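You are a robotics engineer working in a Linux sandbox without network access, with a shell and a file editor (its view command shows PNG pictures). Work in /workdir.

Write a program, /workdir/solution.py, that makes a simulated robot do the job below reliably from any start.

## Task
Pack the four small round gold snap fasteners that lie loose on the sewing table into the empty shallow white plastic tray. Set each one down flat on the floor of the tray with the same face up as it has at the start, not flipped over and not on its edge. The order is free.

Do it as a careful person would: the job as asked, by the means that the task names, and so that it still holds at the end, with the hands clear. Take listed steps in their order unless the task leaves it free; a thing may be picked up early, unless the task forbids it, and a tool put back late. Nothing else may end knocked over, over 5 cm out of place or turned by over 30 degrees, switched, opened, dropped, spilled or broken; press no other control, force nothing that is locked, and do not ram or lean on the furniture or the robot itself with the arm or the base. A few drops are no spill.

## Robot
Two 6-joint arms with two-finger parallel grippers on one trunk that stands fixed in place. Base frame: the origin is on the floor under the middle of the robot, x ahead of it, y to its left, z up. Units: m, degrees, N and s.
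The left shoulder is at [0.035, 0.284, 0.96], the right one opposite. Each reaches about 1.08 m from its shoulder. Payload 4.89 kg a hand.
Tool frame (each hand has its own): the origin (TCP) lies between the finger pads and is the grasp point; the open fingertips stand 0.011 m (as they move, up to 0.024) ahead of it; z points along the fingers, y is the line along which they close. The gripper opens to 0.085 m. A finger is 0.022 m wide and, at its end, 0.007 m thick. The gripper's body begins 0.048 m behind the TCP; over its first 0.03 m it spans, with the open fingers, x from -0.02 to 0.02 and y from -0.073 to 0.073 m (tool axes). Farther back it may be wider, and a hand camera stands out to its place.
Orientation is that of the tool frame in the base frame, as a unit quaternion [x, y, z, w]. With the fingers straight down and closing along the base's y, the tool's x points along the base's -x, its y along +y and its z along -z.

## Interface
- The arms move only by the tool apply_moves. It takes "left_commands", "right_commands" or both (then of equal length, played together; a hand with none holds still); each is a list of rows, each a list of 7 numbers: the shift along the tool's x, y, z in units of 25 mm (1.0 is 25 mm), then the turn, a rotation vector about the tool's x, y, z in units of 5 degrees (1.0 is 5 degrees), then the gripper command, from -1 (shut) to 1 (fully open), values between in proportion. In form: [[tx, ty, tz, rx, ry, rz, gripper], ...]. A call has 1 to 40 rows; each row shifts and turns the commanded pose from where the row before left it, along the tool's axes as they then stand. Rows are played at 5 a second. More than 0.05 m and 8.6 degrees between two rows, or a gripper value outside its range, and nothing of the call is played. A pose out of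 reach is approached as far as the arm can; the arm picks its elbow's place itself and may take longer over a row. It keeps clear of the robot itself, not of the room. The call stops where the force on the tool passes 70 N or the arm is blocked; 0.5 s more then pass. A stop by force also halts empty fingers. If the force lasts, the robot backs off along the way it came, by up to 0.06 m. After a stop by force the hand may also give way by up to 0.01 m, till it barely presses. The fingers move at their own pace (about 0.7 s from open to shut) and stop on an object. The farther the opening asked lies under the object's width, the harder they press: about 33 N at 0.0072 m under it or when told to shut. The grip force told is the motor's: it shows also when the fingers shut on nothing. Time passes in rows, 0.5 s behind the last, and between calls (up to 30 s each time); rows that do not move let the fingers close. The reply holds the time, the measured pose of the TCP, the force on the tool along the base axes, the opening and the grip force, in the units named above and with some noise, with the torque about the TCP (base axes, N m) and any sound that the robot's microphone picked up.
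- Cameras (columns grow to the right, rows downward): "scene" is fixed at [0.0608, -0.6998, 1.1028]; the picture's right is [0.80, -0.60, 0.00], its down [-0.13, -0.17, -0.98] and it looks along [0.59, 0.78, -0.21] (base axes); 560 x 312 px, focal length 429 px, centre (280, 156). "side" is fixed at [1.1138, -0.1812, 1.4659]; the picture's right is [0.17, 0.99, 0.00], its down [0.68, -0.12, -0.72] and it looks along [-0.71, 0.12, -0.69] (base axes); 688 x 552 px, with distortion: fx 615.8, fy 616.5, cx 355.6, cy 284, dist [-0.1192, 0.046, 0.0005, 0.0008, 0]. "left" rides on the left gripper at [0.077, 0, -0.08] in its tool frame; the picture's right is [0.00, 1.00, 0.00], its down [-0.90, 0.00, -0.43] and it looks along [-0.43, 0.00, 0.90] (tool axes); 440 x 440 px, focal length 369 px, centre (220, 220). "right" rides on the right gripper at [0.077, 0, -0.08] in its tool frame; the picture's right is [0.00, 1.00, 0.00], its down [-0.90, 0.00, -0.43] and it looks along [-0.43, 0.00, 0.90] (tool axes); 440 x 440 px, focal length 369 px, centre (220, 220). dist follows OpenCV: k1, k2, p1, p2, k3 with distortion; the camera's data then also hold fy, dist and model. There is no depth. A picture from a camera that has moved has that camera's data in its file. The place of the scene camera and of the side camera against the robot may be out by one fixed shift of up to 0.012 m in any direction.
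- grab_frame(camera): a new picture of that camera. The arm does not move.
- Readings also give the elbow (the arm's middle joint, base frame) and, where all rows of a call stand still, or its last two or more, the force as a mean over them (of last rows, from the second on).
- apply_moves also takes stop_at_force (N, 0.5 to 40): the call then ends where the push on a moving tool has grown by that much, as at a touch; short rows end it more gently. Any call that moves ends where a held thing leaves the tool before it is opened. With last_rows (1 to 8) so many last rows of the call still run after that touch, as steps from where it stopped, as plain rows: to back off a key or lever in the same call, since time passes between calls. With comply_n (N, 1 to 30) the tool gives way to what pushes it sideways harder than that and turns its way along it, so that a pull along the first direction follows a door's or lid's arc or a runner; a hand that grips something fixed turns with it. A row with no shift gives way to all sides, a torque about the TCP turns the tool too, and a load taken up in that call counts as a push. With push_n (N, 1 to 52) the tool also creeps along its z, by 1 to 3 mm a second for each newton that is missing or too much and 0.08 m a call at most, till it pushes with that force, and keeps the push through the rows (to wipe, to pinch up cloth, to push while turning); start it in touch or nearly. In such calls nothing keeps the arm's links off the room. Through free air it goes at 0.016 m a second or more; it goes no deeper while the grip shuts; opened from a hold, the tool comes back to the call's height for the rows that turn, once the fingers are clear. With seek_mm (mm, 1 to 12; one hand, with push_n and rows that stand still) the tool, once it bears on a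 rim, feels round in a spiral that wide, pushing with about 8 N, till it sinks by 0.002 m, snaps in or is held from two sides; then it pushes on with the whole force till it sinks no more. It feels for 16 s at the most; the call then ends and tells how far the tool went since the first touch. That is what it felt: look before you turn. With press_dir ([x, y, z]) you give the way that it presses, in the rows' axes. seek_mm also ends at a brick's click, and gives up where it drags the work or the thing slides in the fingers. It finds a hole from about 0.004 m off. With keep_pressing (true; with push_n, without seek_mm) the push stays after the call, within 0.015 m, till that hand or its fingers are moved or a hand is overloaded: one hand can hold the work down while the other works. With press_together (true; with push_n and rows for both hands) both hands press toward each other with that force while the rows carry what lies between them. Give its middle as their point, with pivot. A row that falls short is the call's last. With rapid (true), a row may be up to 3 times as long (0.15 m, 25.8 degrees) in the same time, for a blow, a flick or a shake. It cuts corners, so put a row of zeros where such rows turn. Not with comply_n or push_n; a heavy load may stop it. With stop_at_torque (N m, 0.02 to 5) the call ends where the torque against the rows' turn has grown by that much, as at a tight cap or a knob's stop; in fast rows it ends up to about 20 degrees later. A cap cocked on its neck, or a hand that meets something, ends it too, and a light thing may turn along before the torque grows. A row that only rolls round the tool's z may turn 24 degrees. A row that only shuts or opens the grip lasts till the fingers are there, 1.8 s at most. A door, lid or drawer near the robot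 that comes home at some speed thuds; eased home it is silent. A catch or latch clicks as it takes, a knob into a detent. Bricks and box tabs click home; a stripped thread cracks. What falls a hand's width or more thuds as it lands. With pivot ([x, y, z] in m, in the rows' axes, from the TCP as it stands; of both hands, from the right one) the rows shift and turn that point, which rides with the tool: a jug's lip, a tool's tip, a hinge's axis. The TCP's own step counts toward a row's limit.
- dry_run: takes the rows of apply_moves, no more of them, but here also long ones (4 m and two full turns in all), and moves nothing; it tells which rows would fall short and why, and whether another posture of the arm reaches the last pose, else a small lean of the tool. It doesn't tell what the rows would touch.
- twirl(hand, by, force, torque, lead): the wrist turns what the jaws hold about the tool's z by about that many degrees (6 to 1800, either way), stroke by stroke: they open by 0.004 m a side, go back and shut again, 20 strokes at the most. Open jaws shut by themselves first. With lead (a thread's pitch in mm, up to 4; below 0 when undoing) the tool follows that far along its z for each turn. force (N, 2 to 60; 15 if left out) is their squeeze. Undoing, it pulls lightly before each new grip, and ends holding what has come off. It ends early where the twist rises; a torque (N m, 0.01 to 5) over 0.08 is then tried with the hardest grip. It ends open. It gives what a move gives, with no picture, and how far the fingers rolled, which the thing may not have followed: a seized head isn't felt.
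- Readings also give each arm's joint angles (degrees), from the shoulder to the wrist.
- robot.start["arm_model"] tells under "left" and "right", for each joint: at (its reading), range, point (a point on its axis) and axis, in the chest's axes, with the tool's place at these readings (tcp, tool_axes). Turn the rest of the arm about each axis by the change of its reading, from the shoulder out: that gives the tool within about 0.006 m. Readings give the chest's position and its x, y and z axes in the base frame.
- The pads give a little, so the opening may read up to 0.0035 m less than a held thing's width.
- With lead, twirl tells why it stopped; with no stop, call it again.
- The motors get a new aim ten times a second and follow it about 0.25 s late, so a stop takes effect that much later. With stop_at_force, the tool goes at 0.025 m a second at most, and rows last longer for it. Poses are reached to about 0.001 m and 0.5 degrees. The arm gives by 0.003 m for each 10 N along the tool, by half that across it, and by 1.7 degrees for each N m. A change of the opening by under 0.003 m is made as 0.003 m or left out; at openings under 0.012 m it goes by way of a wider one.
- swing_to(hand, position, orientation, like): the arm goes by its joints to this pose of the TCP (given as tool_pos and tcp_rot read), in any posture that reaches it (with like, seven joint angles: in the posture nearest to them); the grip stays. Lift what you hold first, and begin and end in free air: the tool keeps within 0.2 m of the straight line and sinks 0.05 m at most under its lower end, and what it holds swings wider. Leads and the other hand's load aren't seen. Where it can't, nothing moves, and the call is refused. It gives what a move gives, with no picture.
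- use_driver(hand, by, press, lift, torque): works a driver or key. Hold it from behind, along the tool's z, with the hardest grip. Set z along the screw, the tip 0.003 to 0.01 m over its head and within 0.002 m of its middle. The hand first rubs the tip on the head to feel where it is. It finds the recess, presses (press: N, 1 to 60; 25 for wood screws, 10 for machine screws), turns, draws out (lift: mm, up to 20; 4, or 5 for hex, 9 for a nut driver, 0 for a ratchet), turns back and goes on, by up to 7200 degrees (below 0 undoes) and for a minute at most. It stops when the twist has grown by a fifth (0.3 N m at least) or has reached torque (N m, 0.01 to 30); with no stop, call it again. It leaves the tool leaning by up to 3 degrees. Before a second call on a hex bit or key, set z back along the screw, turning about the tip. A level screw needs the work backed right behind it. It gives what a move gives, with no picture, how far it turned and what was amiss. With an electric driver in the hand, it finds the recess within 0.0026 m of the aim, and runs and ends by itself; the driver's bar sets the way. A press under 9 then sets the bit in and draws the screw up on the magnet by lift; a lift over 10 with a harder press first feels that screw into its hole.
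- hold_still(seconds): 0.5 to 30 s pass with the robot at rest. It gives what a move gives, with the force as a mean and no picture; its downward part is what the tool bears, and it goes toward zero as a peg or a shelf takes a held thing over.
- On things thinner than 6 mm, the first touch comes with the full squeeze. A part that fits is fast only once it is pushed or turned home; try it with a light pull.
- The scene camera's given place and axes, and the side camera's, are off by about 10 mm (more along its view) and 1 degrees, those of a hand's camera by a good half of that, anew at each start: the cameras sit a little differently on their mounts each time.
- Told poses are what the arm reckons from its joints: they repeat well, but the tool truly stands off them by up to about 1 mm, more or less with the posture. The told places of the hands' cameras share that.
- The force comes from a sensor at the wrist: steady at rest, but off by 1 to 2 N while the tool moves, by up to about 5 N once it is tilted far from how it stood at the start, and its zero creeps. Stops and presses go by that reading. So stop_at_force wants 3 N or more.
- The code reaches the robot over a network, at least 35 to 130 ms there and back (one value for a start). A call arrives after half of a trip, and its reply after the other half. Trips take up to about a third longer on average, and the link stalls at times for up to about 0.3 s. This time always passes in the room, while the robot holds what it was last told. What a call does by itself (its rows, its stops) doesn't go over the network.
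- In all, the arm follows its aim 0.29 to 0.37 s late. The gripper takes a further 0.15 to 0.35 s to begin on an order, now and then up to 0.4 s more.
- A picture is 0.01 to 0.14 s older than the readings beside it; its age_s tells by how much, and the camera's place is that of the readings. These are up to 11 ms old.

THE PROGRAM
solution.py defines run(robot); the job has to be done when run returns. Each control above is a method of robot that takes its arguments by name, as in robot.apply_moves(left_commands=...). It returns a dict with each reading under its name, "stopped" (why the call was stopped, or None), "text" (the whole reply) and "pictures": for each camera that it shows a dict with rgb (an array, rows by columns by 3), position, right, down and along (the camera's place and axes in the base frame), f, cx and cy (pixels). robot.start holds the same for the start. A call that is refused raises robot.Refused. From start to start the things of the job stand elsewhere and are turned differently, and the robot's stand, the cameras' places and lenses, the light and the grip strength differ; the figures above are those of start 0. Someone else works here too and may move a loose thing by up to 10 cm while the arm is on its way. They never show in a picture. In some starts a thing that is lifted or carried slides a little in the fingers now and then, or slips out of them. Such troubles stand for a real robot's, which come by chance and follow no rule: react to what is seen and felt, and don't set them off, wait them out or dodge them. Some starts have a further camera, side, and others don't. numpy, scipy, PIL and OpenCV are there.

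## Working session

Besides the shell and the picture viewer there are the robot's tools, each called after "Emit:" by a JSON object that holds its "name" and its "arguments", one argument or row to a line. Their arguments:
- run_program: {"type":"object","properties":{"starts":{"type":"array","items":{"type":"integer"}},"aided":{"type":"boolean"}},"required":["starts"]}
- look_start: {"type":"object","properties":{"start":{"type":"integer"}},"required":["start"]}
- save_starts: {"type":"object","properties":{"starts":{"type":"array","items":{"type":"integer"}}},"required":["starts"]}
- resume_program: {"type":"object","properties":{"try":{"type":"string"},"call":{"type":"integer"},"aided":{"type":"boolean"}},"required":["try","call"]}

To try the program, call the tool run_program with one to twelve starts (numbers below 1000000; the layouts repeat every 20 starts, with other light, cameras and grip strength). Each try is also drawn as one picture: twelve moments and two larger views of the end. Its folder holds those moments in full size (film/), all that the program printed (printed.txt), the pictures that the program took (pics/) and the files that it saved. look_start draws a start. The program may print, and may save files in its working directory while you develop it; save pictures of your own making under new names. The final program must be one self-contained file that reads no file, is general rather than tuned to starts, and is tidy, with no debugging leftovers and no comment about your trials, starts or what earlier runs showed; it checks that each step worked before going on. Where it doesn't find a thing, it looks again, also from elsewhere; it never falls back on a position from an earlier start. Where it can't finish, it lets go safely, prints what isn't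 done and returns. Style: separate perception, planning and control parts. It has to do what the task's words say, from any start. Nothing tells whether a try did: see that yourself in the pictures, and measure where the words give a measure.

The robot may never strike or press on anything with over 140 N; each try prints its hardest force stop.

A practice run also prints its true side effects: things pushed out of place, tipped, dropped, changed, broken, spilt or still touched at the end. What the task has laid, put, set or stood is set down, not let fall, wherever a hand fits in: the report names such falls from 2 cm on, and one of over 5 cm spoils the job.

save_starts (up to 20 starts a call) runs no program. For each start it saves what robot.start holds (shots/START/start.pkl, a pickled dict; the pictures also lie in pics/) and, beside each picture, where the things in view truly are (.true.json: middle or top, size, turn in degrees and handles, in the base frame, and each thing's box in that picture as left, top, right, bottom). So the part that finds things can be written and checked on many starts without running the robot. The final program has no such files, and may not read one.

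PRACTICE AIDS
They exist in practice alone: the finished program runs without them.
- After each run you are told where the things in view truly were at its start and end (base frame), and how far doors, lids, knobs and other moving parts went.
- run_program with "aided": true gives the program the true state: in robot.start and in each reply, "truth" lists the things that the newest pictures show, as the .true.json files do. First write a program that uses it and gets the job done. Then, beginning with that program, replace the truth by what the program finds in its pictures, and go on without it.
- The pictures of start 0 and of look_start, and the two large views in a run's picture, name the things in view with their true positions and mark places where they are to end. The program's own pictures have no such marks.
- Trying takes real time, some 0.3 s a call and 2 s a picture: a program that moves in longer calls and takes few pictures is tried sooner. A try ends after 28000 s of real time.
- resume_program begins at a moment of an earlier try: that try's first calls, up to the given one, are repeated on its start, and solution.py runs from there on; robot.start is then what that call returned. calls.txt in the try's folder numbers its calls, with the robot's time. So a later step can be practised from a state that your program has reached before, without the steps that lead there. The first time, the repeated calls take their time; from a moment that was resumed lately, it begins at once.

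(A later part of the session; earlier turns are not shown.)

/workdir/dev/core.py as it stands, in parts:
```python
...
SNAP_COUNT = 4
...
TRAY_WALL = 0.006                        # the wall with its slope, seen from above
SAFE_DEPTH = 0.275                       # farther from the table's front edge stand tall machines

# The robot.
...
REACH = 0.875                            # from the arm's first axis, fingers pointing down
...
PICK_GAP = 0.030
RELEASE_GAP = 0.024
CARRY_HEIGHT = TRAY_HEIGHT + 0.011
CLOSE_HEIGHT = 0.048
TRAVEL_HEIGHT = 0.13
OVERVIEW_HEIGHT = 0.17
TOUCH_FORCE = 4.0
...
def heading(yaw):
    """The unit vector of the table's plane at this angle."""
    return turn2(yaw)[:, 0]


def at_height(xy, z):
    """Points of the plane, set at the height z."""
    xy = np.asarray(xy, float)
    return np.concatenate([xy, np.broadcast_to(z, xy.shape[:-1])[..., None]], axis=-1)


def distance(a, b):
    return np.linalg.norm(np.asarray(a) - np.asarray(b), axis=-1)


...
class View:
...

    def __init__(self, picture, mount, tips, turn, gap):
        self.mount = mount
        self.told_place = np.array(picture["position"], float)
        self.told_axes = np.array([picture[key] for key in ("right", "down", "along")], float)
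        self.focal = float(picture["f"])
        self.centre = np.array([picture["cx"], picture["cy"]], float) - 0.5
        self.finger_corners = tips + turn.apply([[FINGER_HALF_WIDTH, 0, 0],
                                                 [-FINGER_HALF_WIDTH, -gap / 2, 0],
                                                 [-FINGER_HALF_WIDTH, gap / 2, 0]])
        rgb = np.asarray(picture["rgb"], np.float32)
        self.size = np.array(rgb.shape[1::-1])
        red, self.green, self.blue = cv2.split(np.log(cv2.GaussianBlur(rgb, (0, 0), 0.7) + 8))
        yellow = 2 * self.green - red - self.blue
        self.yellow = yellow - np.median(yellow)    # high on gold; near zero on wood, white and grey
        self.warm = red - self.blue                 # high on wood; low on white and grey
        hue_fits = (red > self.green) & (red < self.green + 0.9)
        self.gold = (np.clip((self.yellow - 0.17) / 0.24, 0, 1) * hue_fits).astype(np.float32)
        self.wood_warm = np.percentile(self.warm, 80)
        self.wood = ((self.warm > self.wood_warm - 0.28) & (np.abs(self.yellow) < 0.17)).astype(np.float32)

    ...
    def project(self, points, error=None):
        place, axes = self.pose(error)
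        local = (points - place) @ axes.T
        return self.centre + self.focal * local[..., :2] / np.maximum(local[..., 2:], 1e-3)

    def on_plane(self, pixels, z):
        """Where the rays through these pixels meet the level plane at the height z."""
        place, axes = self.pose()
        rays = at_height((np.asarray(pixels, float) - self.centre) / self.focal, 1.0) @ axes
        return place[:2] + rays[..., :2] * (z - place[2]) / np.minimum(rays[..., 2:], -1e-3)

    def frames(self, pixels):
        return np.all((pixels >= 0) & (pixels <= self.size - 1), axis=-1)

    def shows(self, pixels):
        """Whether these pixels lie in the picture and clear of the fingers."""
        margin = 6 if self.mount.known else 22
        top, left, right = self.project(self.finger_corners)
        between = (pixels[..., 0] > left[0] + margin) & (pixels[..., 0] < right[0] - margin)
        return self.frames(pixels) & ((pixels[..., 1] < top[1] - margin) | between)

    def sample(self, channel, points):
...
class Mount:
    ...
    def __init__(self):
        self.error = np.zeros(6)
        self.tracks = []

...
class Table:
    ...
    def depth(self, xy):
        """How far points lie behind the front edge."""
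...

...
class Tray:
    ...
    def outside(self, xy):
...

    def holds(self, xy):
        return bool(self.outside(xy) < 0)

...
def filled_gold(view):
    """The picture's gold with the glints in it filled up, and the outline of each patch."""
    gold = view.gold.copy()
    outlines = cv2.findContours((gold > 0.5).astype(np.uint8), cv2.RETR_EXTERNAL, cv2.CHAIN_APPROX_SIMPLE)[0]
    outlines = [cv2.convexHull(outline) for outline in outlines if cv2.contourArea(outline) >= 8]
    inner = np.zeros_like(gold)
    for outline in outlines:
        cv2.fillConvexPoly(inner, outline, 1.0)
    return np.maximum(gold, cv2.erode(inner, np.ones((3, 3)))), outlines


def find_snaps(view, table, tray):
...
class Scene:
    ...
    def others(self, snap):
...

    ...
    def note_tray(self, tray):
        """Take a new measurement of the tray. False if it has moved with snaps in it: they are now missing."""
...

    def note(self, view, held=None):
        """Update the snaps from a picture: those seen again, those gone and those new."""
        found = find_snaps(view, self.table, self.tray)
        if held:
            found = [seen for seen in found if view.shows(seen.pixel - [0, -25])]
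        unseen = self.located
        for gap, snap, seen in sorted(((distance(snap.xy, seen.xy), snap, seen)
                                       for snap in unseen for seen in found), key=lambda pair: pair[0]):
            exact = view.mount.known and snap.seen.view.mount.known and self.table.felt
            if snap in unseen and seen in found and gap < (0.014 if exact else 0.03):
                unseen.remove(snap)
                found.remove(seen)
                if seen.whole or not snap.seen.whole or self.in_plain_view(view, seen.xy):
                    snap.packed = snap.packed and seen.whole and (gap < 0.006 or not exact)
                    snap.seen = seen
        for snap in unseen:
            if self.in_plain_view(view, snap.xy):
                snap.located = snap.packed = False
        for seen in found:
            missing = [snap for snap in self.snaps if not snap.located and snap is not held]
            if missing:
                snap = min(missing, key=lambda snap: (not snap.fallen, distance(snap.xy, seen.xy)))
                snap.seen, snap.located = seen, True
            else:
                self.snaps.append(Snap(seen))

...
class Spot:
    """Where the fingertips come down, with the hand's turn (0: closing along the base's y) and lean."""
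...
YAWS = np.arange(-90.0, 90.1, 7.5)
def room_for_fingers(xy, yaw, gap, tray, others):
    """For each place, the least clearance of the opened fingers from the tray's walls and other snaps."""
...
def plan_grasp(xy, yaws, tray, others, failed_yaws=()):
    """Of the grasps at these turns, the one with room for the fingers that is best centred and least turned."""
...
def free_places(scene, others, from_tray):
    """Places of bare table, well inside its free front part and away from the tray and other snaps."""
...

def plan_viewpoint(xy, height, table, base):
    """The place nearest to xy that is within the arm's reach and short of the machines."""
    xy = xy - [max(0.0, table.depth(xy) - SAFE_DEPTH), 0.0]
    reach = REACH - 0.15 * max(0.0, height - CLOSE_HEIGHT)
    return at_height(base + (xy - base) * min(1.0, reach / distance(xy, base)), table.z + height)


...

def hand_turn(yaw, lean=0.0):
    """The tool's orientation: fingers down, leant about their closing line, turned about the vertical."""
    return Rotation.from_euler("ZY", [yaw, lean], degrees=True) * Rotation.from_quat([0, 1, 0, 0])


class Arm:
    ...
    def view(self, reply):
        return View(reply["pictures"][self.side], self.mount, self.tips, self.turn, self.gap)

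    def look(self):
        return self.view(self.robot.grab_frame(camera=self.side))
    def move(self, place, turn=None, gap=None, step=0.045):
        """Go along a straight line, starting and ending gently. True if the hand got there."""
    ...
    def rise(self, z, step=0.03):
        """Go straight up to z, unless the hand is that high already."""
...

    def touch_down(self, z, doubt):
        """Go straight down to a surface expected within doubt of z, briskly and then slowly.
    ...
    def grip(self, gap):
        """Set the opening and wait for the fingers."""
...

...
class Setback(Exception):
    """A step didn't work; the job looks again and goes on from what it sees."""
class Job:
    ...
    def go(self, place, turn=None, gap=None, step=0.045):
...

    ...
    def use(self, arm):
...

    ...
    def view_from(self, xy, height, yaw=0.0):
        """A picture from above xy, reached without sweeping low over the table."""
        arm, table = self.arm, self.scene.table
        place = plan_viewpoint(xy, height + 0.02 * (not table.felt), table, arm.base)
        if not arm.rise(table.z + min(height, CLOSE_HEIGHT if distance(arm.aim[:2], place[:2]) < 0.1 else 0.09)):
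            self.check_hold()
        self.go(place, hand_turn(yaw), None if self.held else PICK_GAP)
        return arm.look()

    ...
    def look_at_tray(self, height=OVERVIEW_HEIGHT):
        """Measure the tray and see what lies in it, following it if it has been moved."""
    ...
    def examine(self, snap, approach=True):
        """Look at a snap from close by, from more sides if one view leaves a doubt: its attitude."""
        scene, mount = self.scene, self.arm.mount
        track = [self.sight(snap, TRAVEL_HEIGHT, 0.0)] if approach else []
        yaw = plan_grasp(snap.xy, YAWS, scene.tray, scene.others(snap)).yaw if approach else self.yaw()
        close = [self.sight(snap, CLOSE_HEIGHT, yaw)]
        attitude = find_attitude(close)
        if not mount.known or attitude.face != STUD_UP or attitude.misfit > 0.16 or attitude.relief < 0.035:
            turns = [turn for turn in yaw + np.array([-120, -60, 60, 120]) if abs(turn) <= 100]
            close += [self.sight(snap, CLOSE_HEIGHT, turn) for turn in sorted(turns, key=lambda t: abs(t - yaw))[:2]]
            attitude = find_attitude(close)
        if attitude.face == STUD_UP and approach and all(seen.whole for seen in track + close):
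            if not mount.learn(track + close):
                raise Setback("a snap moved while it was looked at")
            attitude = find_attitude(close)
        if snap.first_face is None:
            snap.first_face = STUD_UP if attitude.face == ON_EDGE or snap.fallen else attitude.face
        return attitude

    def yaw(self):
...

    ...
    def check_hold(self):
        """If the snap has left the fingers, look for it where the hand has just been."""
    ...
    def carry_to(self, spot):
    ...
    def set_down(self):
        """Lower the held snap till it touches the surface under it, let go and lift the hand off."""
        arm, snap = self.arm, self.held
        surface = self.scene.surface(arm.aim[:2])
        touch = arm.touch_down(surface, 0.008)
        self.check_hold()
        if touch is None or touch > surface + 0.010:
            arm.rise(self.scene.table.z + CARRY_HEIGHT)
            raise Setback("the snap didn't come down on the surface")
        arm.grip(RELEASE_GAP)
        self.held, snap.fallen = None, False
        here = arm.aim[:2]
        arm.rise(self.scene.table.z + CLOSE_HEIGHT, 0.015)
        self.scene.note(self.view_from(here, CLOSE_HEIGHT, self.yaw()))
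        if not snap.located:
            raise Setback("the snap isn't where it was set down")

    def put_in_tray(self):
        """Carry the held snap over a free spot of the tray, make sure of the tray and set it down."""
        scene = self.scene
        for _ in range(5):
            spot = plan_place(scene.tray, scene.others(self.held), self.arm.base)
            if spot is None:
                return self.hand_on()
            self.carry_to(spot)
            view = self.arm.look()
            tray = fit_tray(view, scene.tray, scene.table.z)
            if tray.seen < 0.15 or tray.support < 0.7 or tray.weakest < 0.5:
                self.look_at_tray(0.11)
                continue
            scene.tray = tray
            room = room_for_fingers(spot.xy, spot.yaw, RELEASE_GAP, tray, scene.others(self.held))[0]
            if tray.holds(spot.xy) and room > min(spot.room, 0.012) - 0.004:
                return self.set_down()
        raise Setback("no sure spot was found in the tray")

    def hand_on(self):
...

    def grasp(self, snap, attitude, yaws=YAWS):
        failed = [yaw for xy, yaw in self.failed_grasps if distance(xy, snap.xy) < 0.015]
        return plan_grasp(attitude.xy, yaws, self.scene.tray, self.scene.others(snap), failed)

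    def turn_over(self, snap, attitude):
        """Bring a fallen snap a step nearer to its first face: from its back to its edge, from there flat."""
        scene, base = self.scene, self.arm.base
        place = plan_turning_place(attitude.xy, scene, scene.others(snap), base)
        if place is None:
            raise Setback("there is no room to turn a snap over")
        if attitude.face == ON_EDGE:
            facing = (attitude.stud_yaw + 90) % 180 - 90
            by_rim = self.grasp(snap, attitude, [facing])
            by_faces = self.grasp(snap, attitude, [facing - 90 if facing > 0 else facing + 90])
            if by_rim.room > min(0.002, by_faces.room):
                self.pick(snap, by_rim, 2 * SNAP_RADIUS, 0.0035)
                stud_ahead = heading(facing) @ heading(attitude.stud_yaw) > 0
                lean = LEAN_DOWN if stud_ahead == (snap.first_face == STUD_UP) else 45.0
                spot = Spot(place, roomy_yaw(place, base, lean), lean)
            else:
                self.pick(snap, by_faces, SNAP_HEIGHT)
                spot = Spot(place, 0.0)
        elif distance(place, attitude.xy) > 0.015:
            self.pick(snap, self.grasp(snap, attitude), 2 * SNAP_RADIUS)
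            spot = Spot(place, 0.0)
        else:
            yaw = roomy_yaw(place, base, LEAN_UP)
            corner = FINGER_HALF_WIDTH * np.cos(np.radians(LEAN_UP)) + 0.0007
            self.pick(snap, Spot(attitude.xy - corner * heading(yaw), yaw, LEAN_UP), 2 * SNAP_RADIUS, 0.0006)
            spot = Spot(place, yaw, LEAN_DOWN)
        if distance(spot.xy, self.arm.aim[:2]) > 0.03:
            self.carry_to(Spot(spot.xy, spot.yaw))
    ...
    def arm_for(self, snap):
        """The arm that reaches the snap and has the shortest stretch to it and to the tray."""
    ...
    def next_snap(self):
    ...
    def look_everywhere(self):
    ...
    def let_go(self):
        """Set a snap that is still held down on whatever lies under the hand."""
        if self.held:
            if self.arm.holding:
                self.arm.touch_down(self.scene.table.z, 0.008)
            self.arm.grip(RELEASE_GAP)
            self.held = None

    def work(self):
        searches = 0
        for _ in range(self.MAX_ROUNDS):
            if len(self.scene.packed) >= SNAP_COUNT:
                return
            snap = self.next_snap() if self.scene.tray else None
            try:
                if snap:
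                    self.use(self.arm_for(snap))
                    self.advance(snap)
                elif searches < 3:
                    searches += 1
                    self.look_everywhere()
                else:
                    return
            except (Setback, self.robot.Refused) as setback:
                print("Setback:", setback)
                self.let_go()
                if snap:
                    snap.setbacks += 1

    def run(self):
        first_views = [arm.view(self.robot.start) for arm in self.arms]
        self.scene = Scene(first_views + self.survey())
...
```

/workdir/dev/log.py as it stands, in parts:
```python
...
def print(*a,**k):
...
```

```bash
cd /workdir && python3 - <<'EOF'
p='dev/core.py'; s=open(p).read()
def rep(a,b,n=1):
    global s
    assert s.count(a)==n,(s.count(a),a)
    s=s.replace(a,b)

# views that know of a held snap
rep('''    def __init__(self, picture, mount, tips, turn, gap):
        self.mount = mount
''','''    def __init__(self, picture, mount, tips, turn, gap, holding):
        self.mount, self.tips, self.holding = mount, tips, holding
''')
rep('''        return self.frames(pixels) & ((pixels[..., 1] < top[1] - margin) | between)
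''','''        return self.frames(pixels) & ((pixels[..., 1] < top[1] - margin) | (between & (not self.holding)))
''')
rep('''    for outline in outlines:
        middle = view.on_plane(outline[:, 0].mean(axis=0), table.z)
''','''    for outline in outlines:
        if view.holding and distance(outline[:, 0].mean(axis=0), view.project(view.tips)) < 0.115 * view.focal:
            continue
        middle = view.on_plane(outline[:, 0].mean(axis=0), table.z)
''')
rep('''        if held:
            found = [seen for seen in found if view.shows(seen.pixel - [0, -25])]
''','')
rep('''self.tips, self.turn, self.gap)

    def look''','''self.tips, self.turn, self.gap, self.holding)

    def look''')

# leaning short of the machines
rep('''SAFE_DEPTH = 0.275                       # farther from the table's front edge stand tall machines
''','''SAFE_DEPTH = 0.275                       # farther from the table's front edge stand tall machines ...
MACHINE_HEIGHT = 0.25                    # ... whose levers jut out from this height up
''')
rep('''def plan_viewpoint(xy, height, table, base):
    """The place nearest to xy that is within the arm's reach and short of the machines."""
    xy = xy - [max(0.0, table.depth(xy) - SAFE_DEPTH), 0.0]
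    reach = REACH - 0.15 * max(0.0, height - CLOSE_HEIGHT)
    return at_height(base + (xy - base) * min(1.0, reach / distance(xy, base)), table.z + height)
''','''def lean_back(xy, table):
    """The lean that keeps the wrist short of the machines while the fingertips are low at xy."""
    return -np.degrees(np.arctan2(max(0.0, table.depth(xy) - SAFE_DEPTH), MACHINE_HEIGHT))


def plan_viewpoint(xy, height, table, base):
    """The place nearest to xy that is within the arm's reach and, if it is high, short of the machines."""
    deepest = SAFE_DEPTH + 0.1 * (height < TRAVEL_HEIGHT - 0.03)
    xy = xy - [max(0.0, table.depth(xy) - deepest), 0.0]
    reach = REACH - 0.15 * max(0.0, height - CLOSE_HEIGHT)
    return at_height(base + (xy - base) * min(1.0, reach / distance(xy, base)), table.z + height)
''')
rep('''def hand_turn(yaw, lean=0.0):
    """The tool's orientation: fingers down, leant about their closing line, turned about the vertical."""
    return Rotation.from_euler("ZY", [yaw, lean], degrees=True) * Rotation.from_quat([0, 1, 0, 0])
''','''def hand_turn(yaw, lean=0.0, tilt=0.0):
    """Fingers down, leant about their closing line, turned about the vertical, tilted about the base's y."""
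    return (Rotation.from_euler("y", tilt, degrees=True) * Rotation.from_euler("ZY", [yaw, lean], degrees=True)
            * Rotation.from_quat([0, 1, 0, 0]))
''')
rep('''        self.go(place, hand_turn(yaw), None if self.held else PICK_GAP)
''','''        self.go(place, hand_turn(yaw, tilt=lean_back(place[:2], table)), None if self.held else PICK_GAP)
''')
rep('''    def grasp(self, snap, attitude, yaws=YAWS):
        failed = [yaw for xy, yaw in self.failed_grasps if distance(xy, snap.xy) < 0.015]
        return plan_grasp(attitude.xy, yaws, self.scene.tray, self.scene.others(snap), failed)
''','''    def grasp(self, snap, xy, yaws=YAWS):
        scene = self.scene
        failed = [yaw for place, yaw in self.failed_grasps if distance(place, xy) < 0.015]
        lean = lean_back(xy, scene.table)
        if lean > -3 or len(yaws) == 1:
            return plan_grasp(xy, yaws, scene.tray, scene.others(snap), failed)
        spot = plan_grasp(xy, yaws[np.abs(yaws) <= 30], scene.tray, scene.others(snap), failed)
        return Spot(xy + 0.005 * heading(spot.yaw), spot.yaw, lean, spot.room)
''')
rep("self.grasp(snap, attitude, [facing])","self.grasp(snap, attitude.xy, [facing])")
rep("self.grasp(snap, attitude, [facing - 90","self.grasp(snap, attitude.xy, [facing - 90")
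rep("self.grasp(snap, attitude)","self.grasp(snap, attitude.xy)",2)
rep("yaw = plan_grasp(snap.xy, YAWS, scene.tray, scene.others(snap)).yaw if approach else self.yaw()","yaw = self.grasp(snap, snap.xy).yaw if approach else self.yaw()")
rep('''        scene, mount = self.scene, self.arm.mount
        track =''','''        mount = self.arm.mount
        track =''')

# setting down keeps hold where it fails
rep('''        """Lower the held snap till it touches the surface under it, let go and lift the hand off."""
''','''        """Lower the held snap onto the surface under it and let go. False, still holding, if it meets another."""
''')
rep('''            arm.rise(self.scene.table.z + CARRY_HEIGHT)
            raise Setback("the snap didn't come down on the surface")
''','''            arm.rise(self.scene.table.z + CARRY_HEIGHT + arm.overhang)
            self.check_hold()
            return False
''')
rep('''            raise Setback("the snap isn't where it was set down")
''','''            raise Setback("the snap isn't where it was set down")
        return True
''')
rep('''            if tray.seen < 0.15 or tray.support < 0.7 or tray.weakest < 0.5:
                self.look_at_tray(0.11)
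                continue
            scene.tray = tray
            room = room_for_fingers(spot.xy, spot.yaw, RELEASE_GAP, tray, scene.others(self.held))[0]
            if tray.holds(spot.xy) and room > min(spot.room, 0.012) - 0.004:
                return self.set_down()
        raise Setback("no sure spot was found in the tray")
''','''            if tray.seen > 0.15 and tray.support > 0.7 and tray.weakest > 0.5 and scene.note_tray(tray):
                scene.note(view, self.held)
                room = room_for_fingers(spot.xy, spot.yaw, RELEASE_GAP, tray, scene.others(self.held))[0]
                if not tray.holds(spot.xy) or room < min(spot.room, 0.012) - 0.004:
                    continue
                if self.set_down():
                    return
            self.look_at_tray(TRAY_VIEW_HEIGHT)
        raise Setback("no sure spot was found in the tray")
''')
rep('''TRAVEL_HEIGHT = 0.13
''','''TRAY_VIEW_HEIGHT = 0.11
TRAVEL_HEIGHT = 0.13
''')
rep('''        self.carry_to(spot)
        self.set_down()

    def grasp''','''        self.lay(spot)

    def lay(self, spot):
        self.carry_to(spot)
        if not self.set_down():
            raise Setback("the snap didn't come down on the table")

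    def grasp''')
rep('''        self.carry_to(spot)
        self.set_down()

    def advance''','''        self.lay(spot)

    def advance''')
rep('''        """Set a snap that is still held down on whatever lies under the hand."""
        if self.held:
            if self.arm.holding:
                self.arm.touch_down(self.scene.table.z, 0.008)
            self.arm.grip(RELEASE_GAP)
            self.held = None
''','''        """Set a snap that is still held down on the nearest free part of the table."""
        arm, scene = self.arm, self.scene
        if self.held and arm.holding:
            places = free_places(scene, scene.others(self.held), 0.05)
            places = places[distance(places, arm.base) < REACH]
            arm.rise(scene.table.z + CARRY_HEIGHT + arm.overhang)
            if len(places):
                arm.move(at_height(places[distance(places, arm.aim[:2]).argmin()], arm.aim[2]), step=0.03)
            arm.touch_down(scene.table.z, 0.008)
        if self.held:
            arm.grip(RELEASE_GAP)
            self.held.fallen, self.held = True, None
''')
rep('''        searches = 0
        for _ in range(self.MAX_ROUNDS):
            if len(self.scene.packed) >= SNAP_COUNT:
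                return
            snap = self.next_snap() if self.scene.tray else None
            try:
                if snap:
                    self.use(self.arm_for(snap))
                    self.advance(snap)
                elif searches < 3:
                    searches += 1
                    self.look_everywhere()
                else:
                    return
            except (Setback, self.robot.Refused) as setback:
                print("Setback:", setback)
                self.let_go()
                if snap:
                    snap.setbacks += 1
''','''        searches = 0
        for _ in range(self.MAX_ROUNDS):
            if len(self.scene.packed) >= SNAP_COUNT:
                return
            snap = self.next_snap() if self.scene.tray else None
            try:
                if snap:
                    self.use(self.arm_for(snap))
                    if snap.setbacks and self.scene.tray.outside(snap.xy) < 0.15:
                        self.look_at_tray()
                    self.advance(snap)
                elif searches < 3:
                    searches += 1
                    self.look_everywhere()
                else:
                    return
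            except (Setback, self.robot.Refused) as setback:
                print("Setback:", setback)
                self.let_go()
                if snap:
                    snap.setbacks += 1
''')
open(p,'w').write(s)
EOF
grep -n "View(" dev/*.py | head; cat dev/core.py dev/log.py > solution.py; python3 -c "import ast;ast.parse(open('solution.py').read())"
```

```text
dev/core.py:727:        return View(reply["pictures"][self.side], self.mount, self.tips, self.turn, self.gap, self.holding)
dev/core_v1.py:444:        return View(picture, self.mount, self.gap)
dev/core_v1.py:502:        self.first_views = [View(robot.start["pictures"][side], arm.mount, arm.gap)
dev/core_v2.py:700:        return View(reply["pictures"][self.side], self.mount, self.tips, self.turn, self.gap)
dev/t1.py:8:        v=View(s['pictures'][c],Mount(),0.085)
dev/t2.py:8:        m=Mount(); m.error=l['err']; v=View(l['pic'],m,l['gap'])
```

Emit:
{"name": "run_program", "arguments": {
  "starts": [0,1,3,4,6,8],
  "aided": true
}}

```text
start 0: the program ran to its end; ended at 199 s after 110 calls; force stops 0; side effects: none; picture: runs/006_start0/film.png
truly, at the start (base frame, m): snap fastener middle [0.569, -0.06, 0.802], turned 83.0 degrees; pod tray top [0.649, -0.21, 0.804], turned 131.0 degrees; snap fastener middle [0.591, -0.343, 0.802], turned 0.0 degrees; snap fastener middle [0.683, 0.109, 0.802], turned 3.0 degrees; snap fastener middle [0.552, 0.161, 0.802], turned 24.0 degrees; pincushion middle [0.862, 0.156, 0.831], turned 88.0 degrees; pod tray middle [0.649, -0.21, 0.817], turned 131.0 degrees; sewing machine stitch length dial middle [0.988, 0.182, 1.015], turned to 60.0 degrees (shut 0.0, open 120.0); leather tab middle [0.869, 0.056, 0.801], turned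 178.0 degrees; quilted coaster middle [0.882, 0.306, 0.802], turned 88.0 degrees; sewing machine power switch middle [0.956, 0.203, 0.838], slid to 0.0 (shut 0.0, open 0.018); snap press lever middle [0.927, -0.096, 1.08], turned to -0.0 degrees (shut 0.0, open 40.0); sewing machine hand wheel middle [1.051, 0.117, 1.015], turned to -0.0 degrees (shut 0.0, open 360.0); snap press ram middle [0.944, -0.097, 0.938], slid to -0.0 (shut 0.0, open 0.06); thread spool middle [1.056, 0.28, 1.096], turned 88.0 degrees; quilted coaster middle [0.886, 0.446, 0.802], turned 88.0 degrees
truly, at the end (base frame, m): snap fastener middle [0.653, -0.243, 0.806], turned 112.0 degrees; pod tray top [0.649, -0.21, 0.804], turned 131.0 degrees; snap fastener middle [0.618, -0.202, 0.806], turned 29.0 degrees; snap fastener middle [0.645, -0.179, 0.806], turned 33.0 degrees; snap fastener middle [0.68, -0.22, 0.806], turned 54.0 degrees
truly, parts that move: sewing machine stitch length dial turns from 0 (shut) to 120 (open) degrees: 60 at the start, 60 to 60 on the way, 60 at the end; sewing machine power switch slides from 0 (shut) to 18 (open) mm: 0 at the start, 0 to 0 on the way, 0 at the end; snap press lever turns from 0 (shut) to 40 (open) degrees: -0 at the start, -0 to -0 on the way, -0 at the end; sewing machine hand wheel turns from 0 (shut) to 360 (open) degrees: -0 at the start, -0 to -0 on the way, -0 at the end; snap press ram slides from 0 (shut) to 60 (open) mm: -0 at the start, -0 to -0 on the way, -0 at the end; glue gun stand switch slides from 0 (shut) to 18 (open) mm: 0 at the start, 0 to 0 on the way, 0 at the end
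All snaps lie in the tray.

start 1: the program ran to its end; ended at 320 s after 181 calls; force stops 0; side effects: none; picture: runs/006_start1/film.png
truly, at the start (base frame, m): snap fastener middle [0.717, -0.337, 0.802], turned 141.0 degrees; pod tray top [0.685, -0.011, 0.804], turned 73.0 degrees; snap fastener middle [0.684, -0.404, 0.802], turned -28.0 degrees; snap fastener middle [0.65, 0.128, 0.802], turned -32.0 degrees; snap fastener middle [0.743, 0.349, 0.802], turned 31.0 degrees; pincushion middle [0.847, 0.203, 0.831], turned 87.0 degrees; gift bow middle [0.813, -0.466, 0.811], turned 87.0 degrees; pod tray middle [0.685, -0.011, 0.817], turned 73.0 degrees; sewing machine stitch length dial middle [0.974, 0.226, 1.015], turned to 60.0 degrees (shut 0.0, open 120.0); little wreath middle [0.859, -0.338, 0.811], turned 87.0 degrees; leather tab middle [0.852, 0.103, 0.801], turned 177.0 degrees; quilted coaster middle [0.87, 0.352, 0.802], turned 87.0 degrees; sewing machine power switch middle [0.942, 0.248, 0.838], slid to 0.0 (shut 0.0, open 0.018); snap press lever middle [0.907, -0.05, 1.08], turned to -0.0 degrees (shut 0.0, open 40.0); sewing machine hand wheel middle [1.035, 0.16, 1.015], turned to -0.0 degrees (shut 0.0, open 360.0); quilted coaster middle [0.877, 0.492, 0.802], turned 87.0 degrees
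truly, at the end (base frame, m): snap fastener middle [0.681, 0.046, 0.806], turned 149.0 degrees; pod tray top [0.689, 0.01, 0.804], turned 72.0 degrees; snap fastener middle [0.712, 0.03, 0.806], turned -33.0 degrees; snap fastener middle [0.661, -0.011, 0.806], turned 14.0 degrees; snap fastener middle [0.695, -0.019, 0.806], turned 15.0 degrees; gift bow middle [0.813, -0.466, 0.811], turned 87.0 degrees
truly, parts that move: sewing machine stitch length dial turns from 0 (shut) to 120 (open) degrees: 60 at the start, 60 to 60 on the way, 60 at the end; sewing machine power switch slides from 0 (shut) to 18 (open) mm: 0 at the start, 0 to 0 on the way, 0 at the end; snap press lever turns from 0 (shut) to 40 (open) degrees: -0 at the start, -0 to -0 on the way, -0 at the end; sewing machine hand wheel turns from 0 (shut) to 360 (open) degrees: -0 at the start, -0 to -0 on the way, -0 at the end; snap press ram slides from 0 (shut) to 60 (open) mm: -0 at the start, -0 to -0 on the way, -0 at the end
Setback: a snap slipped out of the fingers
Setback: a snap slipped out of the fingers
All snaps lie in the tray.

start 3: the program ran to its end; ended at 278 s after 156 calls; force stops 0; side effects: none; picture: runs/006_start3/film.png
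truly, at the start (base frame, m): snap fastener middle [0.671, -0.311, 0.802], turned 152.0 degrees; pod tray top [0.66, -0.162, 0.804], turned 98.0 degrees; snap fastener middle [0.705, -0.378, 0.802], turned -66.0 degrees; snap fastener middle [0.769, 0.128, 0.802], turned -162.0 degrees; snap fastener middle [0.593, 0.135, 0.802], turned -66.0 degrees; pincushion middle [0.853, 0.155, 0.831], turned 84.0 degrees; leather tab middle [0.852, 0.055, 0.801], turned 174.0 degrees; sewing machine stitch length dial middle [0.981, 0.172, 1.015], turned to 60.0 degrees (shut 0.0, open 120.0); snap press lever middle [0.898, -0.101, 1.08], turned to -0.0 degrees (shut 0.0, open 40.0); pod tray middle [0.66, -0.162, 0.817], turned 98.0 degrees; sewing machine power switch middle [0.949, 0.195, 0.838], slid to 0.0 (shut 0.0, open 0.018); snap press ram middle [0.915, -0.103, 0.938], slid to -0.0 (shut 0.0, open 0.06); quilted coaster middle [0.884, 0.303, 0.802], turned 84.0 degrees; sewing machine hand wheel middle [1.038, 0.102, 1.015], turned to -0.0 degrees (shut 0.0, open 360.0); gift bow middle [0.781, -0.511, 0.811], turned 84.0 degrees; thread spool middle [1.055, 0.264, 1.096], turned 84.0 degrees
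truly, at the end (base frame, m): snap fastener middle [0.684, -0.186, 0.806], turned 113.0 degrees; pod tray top [0.661, -0.162, 0.804], turned 98.0 degrees; snap fastener middle [0.638, -0.138, 0.806], turned -24.0 degrees; snap fastener middle [0.644, -0.191, 0.806], turned -160.0 degrees; snap fastener middle [0.673, -0.133, 0.806], turned -67.0 degrees; gift bow middle [0.781, -0.511, 0.811], turned 84.0 degrees
truly, parts that move: sewing machine stitch length dial turns from 0 (shut) to 120 (open) degrees: 60 at the start, 60 to 60 on the way, 60 at the end; snap press lever turns from 0 (shut) to 40 (open) degrees: -0 at the start, -0 to -0 on the way, -0 at the end; sewing machine power switch slides from 0 (shut) to 18 (open) mm: 0 at the start, 0 to 0 on the way, 0 at the end; snap press ram slides from 0 (shut) to 60 (open) mm: -0 at the start, -0 to -0 on the way, -0 at the end; sewing machine hand wheel turns from 0 (shut) to 360 (open) degrees: -0 at the start, -0 to -0 on the way, -0 at the end; glue gun stand switch slides from 0 (shut) to 18 (open) mm: 0 at the start, 0 to 0 on the way, 0 at the end
Setback: a snap slipped out of the fingers
Setback: a snap slipped out of the fingers
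Setback: a snap slipped out of the fingers
All snaps lie in the tray.

start 4: the program ran to its end; ended at 208 s after 111 calls; force stops 0; side effects: none; picture: runs/006_start4/film.png
truly, at the start (base frame, m): snap fastener middle [0.671, -0.202, 0.802], turned -92.0 degrees; pod tray top [0.594, 0.044, 0.804], turned -101.0 degrees; snap fastener middle [0.711, 0.0, 0.802], turned 45.0 degrees; snap fastener middle [0.639, 0.252, 0.802], turned 59.0 degrees; snap fastener middle [0.532, 0.396, 0.802], turned 68.0 degrees; pincushion middle [0.805, 0.286, 0.831], turned 93.0 degrees; sewing machine stitch length dial middle [0.928, 0.323, 1.015], turned to 60.0 degrees (shut 0.0, open 120.0); quilted coaster middle [0.811, 0.436, 0.802], turned 93.0 degrees; sewing machine run button middle [0.933, 0.323, 0.91], slid to -0.0 (shut 0.0, open 0.004); sewing machine power switch middle [0.894, 0.341, 0.838], slid to 0.0 (shut 0.0, open 0.018); pod tray middle [0.594, 0.044, 0.817], turned -101.0 degrees; leather tab middle [0.821, 0.186, 0.801], turned -177.0 degrees; thread spool middle [0.987, 0.427, 1.096], turned 93.0 degrees; quilted coaster middle [0.803, 0.576, 0.802], turned 93.0 degrees; sewing machine hand wheel middle [0.996, 0.264, 1.015], turned to -0.0 degrees (shut 0.0, open 360.0); little wreath middle [0.876, -0.251, 0.811], turned 93.0 degrees
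truly, at the end (base frame, m): snap fastener middle [0.614, 0.069, 0.806], turned -92.0 degrees; pod tray top [0.594, 0.044, 0.804], turned -101.0 degrees; snap fastener middle [0.579, 0.075, 0.806], turned 45.0 degrees; snap fastener middle [0.567, 0.021, 0.806], turned 60.0 degrees; snap fastener middle [0.604, 0.015, 0.806], turned 68.0 degrees; thimble middle [0.762, 0.674, 0.811], turned 93.0 degrees; quilted coaster middle [0.803, 0.576, 0.802], turned 93.0 degrees
truly, parts that move: sewing machine stitch length dial turns from 0 (shut) to 120 (open) degrees: 60 at the start, 60 to 60 on the way, 60 at the end; sewing machine run button slides from 0 (shut) to 4 (open) mm: -0 at the start, -0 to -0 on the way, -0 at the end; sewing machine power switch slides from 0 (shut) to 18 (open) mm: 0 at the start, 0 to 0 on the way, 0 at the end; sewing machine hand wheel turns from 0 (shut) to 360 (open) degrees: -0 at the start, -0 to -0 on the way, -0 at the end; snap press lever turns from 0 (shut) to 40 (open) degrees: -0 at the start, -0 to -0 on the way, -0 at the end; snap press ram slides from 0 (shut) to 60 (open) mm: -0 at the start, -0 to -0 on the way, -0 at the end; glue gun stand switch slides from 0 (shut) to 18 (open) mm: 0 at the start, 0 to 0 on the way, 0 at the end; glue gun trigger slides from 0 (shut) to 12 (open) mm: -0 at the start, -0 to -0 on the way, -0 at the end
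All snaps lie in the tray.

start 6: the program ran to its end; ended at 220 s after 127 calls; force stops 0; side effects: none; picture: runs/006_start6/film.png
truly, at the start (base frame, m): snap fastener middle [0.558, -0.044, 0.802], turned 19.0 degrees; pod tray top [0.664, 0.077, 0.804], turned 71.0 degrees; snap fastener middle [0.594, -0.137, 0.802], turned -1.0 degrees; snap fastener middle [0.761, 0.224, 0.802], turned -50.0 degrees; snap fastener middle [0.529, 0.096, 0.802], turned -111.0 degrees; pod tray middle [0.664, 0.077, 0.817], turned 71.0 degrees; snap press lever middle [0.911, -0.004, 1.08], turned to -0.0 degrees (shut 0.0, open 40.0); pincushion middle [0.846, 0.248, 0.831], turned 88.0 degrees; snap press ram middle [0.929, -0.004, 0.938], slid to -0.0 (shut 0.0, open 0.06); sewing machine stitch length dial middle [0.972, 0.275, 1.015], turned to 60.0 degrees (shut 0.0, open 120.0); leather tab middle [0.853, 0.148, 0.801], turned 178.0 degrees; little wreath middle [0.871, -0.293, 0.811], turned 88.0 degrees
truly, at the end (base frame, m): snap fastener middle [0.636, 0.058, 0.806], turned 13.0 degrees; pod tray top [0.664, 0.077, 0.804], turned 71.0 degrees; snap fastener middle [0.688, 0.103, 0.806], turned -8.0 degrees; snap fastener middle [0.67, 0.046, 0.806], turned -57.0 degrees; snap fastener middle [0.653, 0.108, 0.806], turned -119.0 degrees
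truly, parts that move: snap press lever turns from 0 (shut) to 40 (open) degrees: -0 at the start, -0 to -0 on the way, -0 at the end; snap press ram slides from 0 (shut) to 60 (open) mm: -0 at the start, -0 to -0 on the way, -0 at the end; sewing machine stitch length dial turns from 0 (shut) to 120 (open) degrees: 60 at the start, 60 to 60 on the way, 60 at the end; glue gun stand switch slides from 0 (shut) to 18 (open) mm: 0 at the start, 0 to 0 on the way, 0 at the end; sewing machine power switch slides from 0 (shut) to 18 (open) mm: 0 at the start, 0 to 0 on the way, 0 at the end; sewing machine run button slides from 0 (shut) to 4 (open) mm: -0 at the start, -0 to -0 on the way, -0 at the end; sewing machine hand wheel turns from 0 (shut) to 360 (open) degrees: -0 at the start, -0 to -0 on the way, -0 at the end
Setback: the fingers didn't shut on the snap
Setback: a snap isn't where it was
Setback: the snap isn't where it was set down
All snaps lie in the tray.

start 8: the program ran to its end; ended at 284 s after 151 calls; force stops 0; side effects: none; picture: runs/006_start8/film.png
truly, at the start (base frame, m): snap fastener middle [0.525, -0.309, 0.802], turned -70.0 degrees; pod tray top [0.74, -0.136, 0.804], turned -88.0 degrees; snap fastener middle [0.754, -0.375, 0.802], turned 5.0 degrees; snap fastener middle [0.605, -0.087, 0.802], turned -105.0 degrees; snap fastener middle [0.607, 0.236, 0.802], turned -25.0 degrees; little wreath middle [0.862, -0.433, 0.811], turned 85.0 degrees; pod tray middle [0.74, -0.136, 0.817], turned -88.0 degrees; gift bow middle [0.81, -0.559, 0.811], turned 85.0 degrees; snap press lever middle [0.922, -0.147, 1.08], turned to -0.0 degrees (shut 0.0, open 40.0); snap press ram middle [0.939, -0.149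, 0.938], slid to -0.0 (shut 0.0, open 0.06); pincushion middle [0.872, 0.108, 0.831], turned 85.0 degrees; leather tab middle [0.873, 0.008, 0.801], turned 175.0 degrees
truly, at the end (base frame, m): snap fastener middle [0.757, -0.163, 0.806], turned -67.0 degrees; pod tray top [0.74, -0.136, 0.804], turned -88.0 degrees; snap fastener middle [0.719, -0.11, 0.806], turned 5.0 degrees; snap fastener middle [0.721, -0.164, 0.806], turned -114.0 degrees; snap fastener middle [0.761, -0.111, 0.806], turned -24.0 degrees; gift bow middle [0.81, -0.559, 0.811], turned 85.0 degrees
truly, parts that move: snap press lever turns from 0 (shut) to 40 (open) degrees: -0 at the start, -0 to -0 on the way, -0 at the end; snap press ram slides from 0 (shut) to 60 (open) mm: -0 at the start, -0 to -0 on the way, -0 at the end; sewing machine power switch slides from 0 (shut) to 18 (open) mm: 0 at the start, 0 to 0 on the way, 0 at the end; sewing machine run button slides from 0 (shut) to 4 (open) mm: -0 at the start, -0 to -0 on the way, -0 at the end; sewing machine hand wheel turns from 0 (shut) to 360 (open) degrees: -0 at the start, -0 to -0 on the way, -0 at the end
Setback: the fingers didn't shut on the snap
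Setback: a snap isn't where it was
All snaps lie in the tray.
```

```bash
cd /workdir && cat > dev/ev.py <<'EOF'
"""events of runs: truth changes between looks, stops, setbacks, final tilts"""
import sys,re,numpy as np
for d in sys.argv[1:]:
    print('==',d); prev=None; last=None
    for line in open(d+'/log.txt'):
        m=re.match(r'(\d+) look (\w+) (\[.*?\]) ?(.*)',line)
        if m:
            tr=re.findall(r'(\w)\(([-\d.]+),([-\d.]+),([-\d.]+) t(\d+)\)',m.group(4))
            if not tr: print('  ',m.group(1),'no truth'); continue
            cur=[(a,np.array([float(x),float(y),float(z)]),int(t)) for a,x,y,z,t in tr]; last=m.group(4)
            if prev and len(prev)==len(cur):
                for k,(p,c) in enumerate(zip(prev,cur)):
                    if np.linalg.norm(p[1]-c[1])>0.0015 or p[2]!=c[2]:
                        if c[0]=='p' or (c[1][2]<0.84 and not (p[1][2]>0.84 and 'set_down' in m.group(3) and c[2]==0)):
                            print('  ',m.group(1),m.group(3),c[0],k,p[1],p[2],'->',c[1],c[2])
            prev=cur
        elif line.startswith('Setback') or 'left the tool' in line or 'blocked' in line or 'short' in line: print('  ',line.strip()[:170])
    print('   last:',last)
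EOF
python3 dev/ev.py runs/006_start*
```

```text
== runs/006_start0
   last: s(0.653,-0.243,0.806 t0) s(0.618,-0.202,0.806 t0) s(0.645,-0.179,0.806 t0) s(0.680,-0.220,0.806 t0) p(0.649,-0.210,0.817 t0)
== runs/006_start1
   53 105.0 right 7 [0.6735, 0.0206, 0.835] gap 0.0 19.2 F [0.1, 0.0, 0.7] stopped in row 7 (right hand): the held thing left the tool; the comma
   57 ['look_at', 'search', 'check_hold'] s 0 [0.674 0.02  0.848] 0 -> [0.676 0.026 0.806] 0
   Setback: a snap slipped out of the fingers
   81 ['look_at', 'search', 'check_hold'] s 0 [0.675 0.021 0.845] 0 -> [0.681 0.046 0.806] 0
   81 ['look_at', 'search', 'check_hold'] s 1 [0.712 0.011 0.806] 0 -> [0.716 0.03  0.806] 0
   81 ['look_at', 'search', 'check_hold'] p 4 [ 0.685 -0.011  0.817] 0 -> [0.689 0.01  0.817] 0
   Setback: a snap slipped out of the fingers
   last: s(0.681,0.046,0.806 t0) s(0.712,0.030,0.806 t0) s(0.661,-0.011,0.806 t0) s(0.695,-0.019,0.806 t0) p(0.689,0.010,0.817 t0)
== runs/006_start3
   29 71.2 right 16 [0.6413, -0.0354, 0.8695] gap 0.0 17.9 F [-0.7, 0.4, -0.5] stopped in row 10 (right hand): the held thing left the tool; the comm
   32 ['look_at', 'search', 'check_hold'] s 3 [0.593 0.135 0.802] 0 -> [0.625 0.023 0.802] 0
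   Setback: a snap slipped out of the fingers
   42 93.7 right 15 [0.6842, -0.2422, 0.8701] gap 0.0 17.7 F [-0.4, -0.2, -0.3] stopped in row 8 (right hand): the held thing left the tool; the comma
   45 ['look_at', 'search', 'check_hold'] s 1 [ 0.705 -0.378  0.802] 0 -> [ 0.691 -0.291  0.802] 0
   Setback: a snap slipped out of the fingers
   56 114.4 right 7 [0.6254, 0.023, 0.8667] gap 0.0 17.8 F [-0.2, -0.2, 0.6] stopped in row 6 (right hand): the held thing left the tool; the comma
   Setback: a snap slipped out of the fingers
   last: s(0.684,-0.186,0.806 t0) s(0.638,-0.138,0.806 t0) s(0.644,-0.191,0.806 t0) s(0.673,-0.133,0.806 t0) p(0.661,-0.162,0.817 t0)
== runs/006_start4
   last: s(0.614,0.069,0.806 t0) s(0.579,0.075,0.806 t0) s(0.567,0.021,0.806 t0) s(0.604,0.015,0.806 t0) p(0.594,0.044,0.817 t0)
== runs/006_start6
   Setback: the fingers didn't shut on the snap
   78 ['look_at_tray', 'work', 'run'] s 3 [0.529 0.096 0.802] 0 -> [0.58  0.167 0.802] 0
   Setback: a snap isn't where it was
   Setback: the snap isn't where it was set down
   last: s(0.636,0.058,0.806 t0) s(0.688,0.103,0.806 t0) s(0.670,0.046,0.806 t0) s(0.653,0.108,0.806 t0) p(0.664,0.077,0.817 t0)
== runs/006_start8
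   Setback: the fingers didn't shut on the snap
   31 ['sight', 'examine', 'advance'] s 3 [0.607 0.236 0.802] 0 -> [0.579 0.161 0.802] 0
   Setback: a snap isn't where it was
   last: s(0.757,-0.163,0.806 t0) s(0.719,-0.110,0.806 t0) s(0.721,-0.164,0.806 t0) s(0.761,-0.111,0.806 t0) p(0.740,-0.136,0.817 t0)
```

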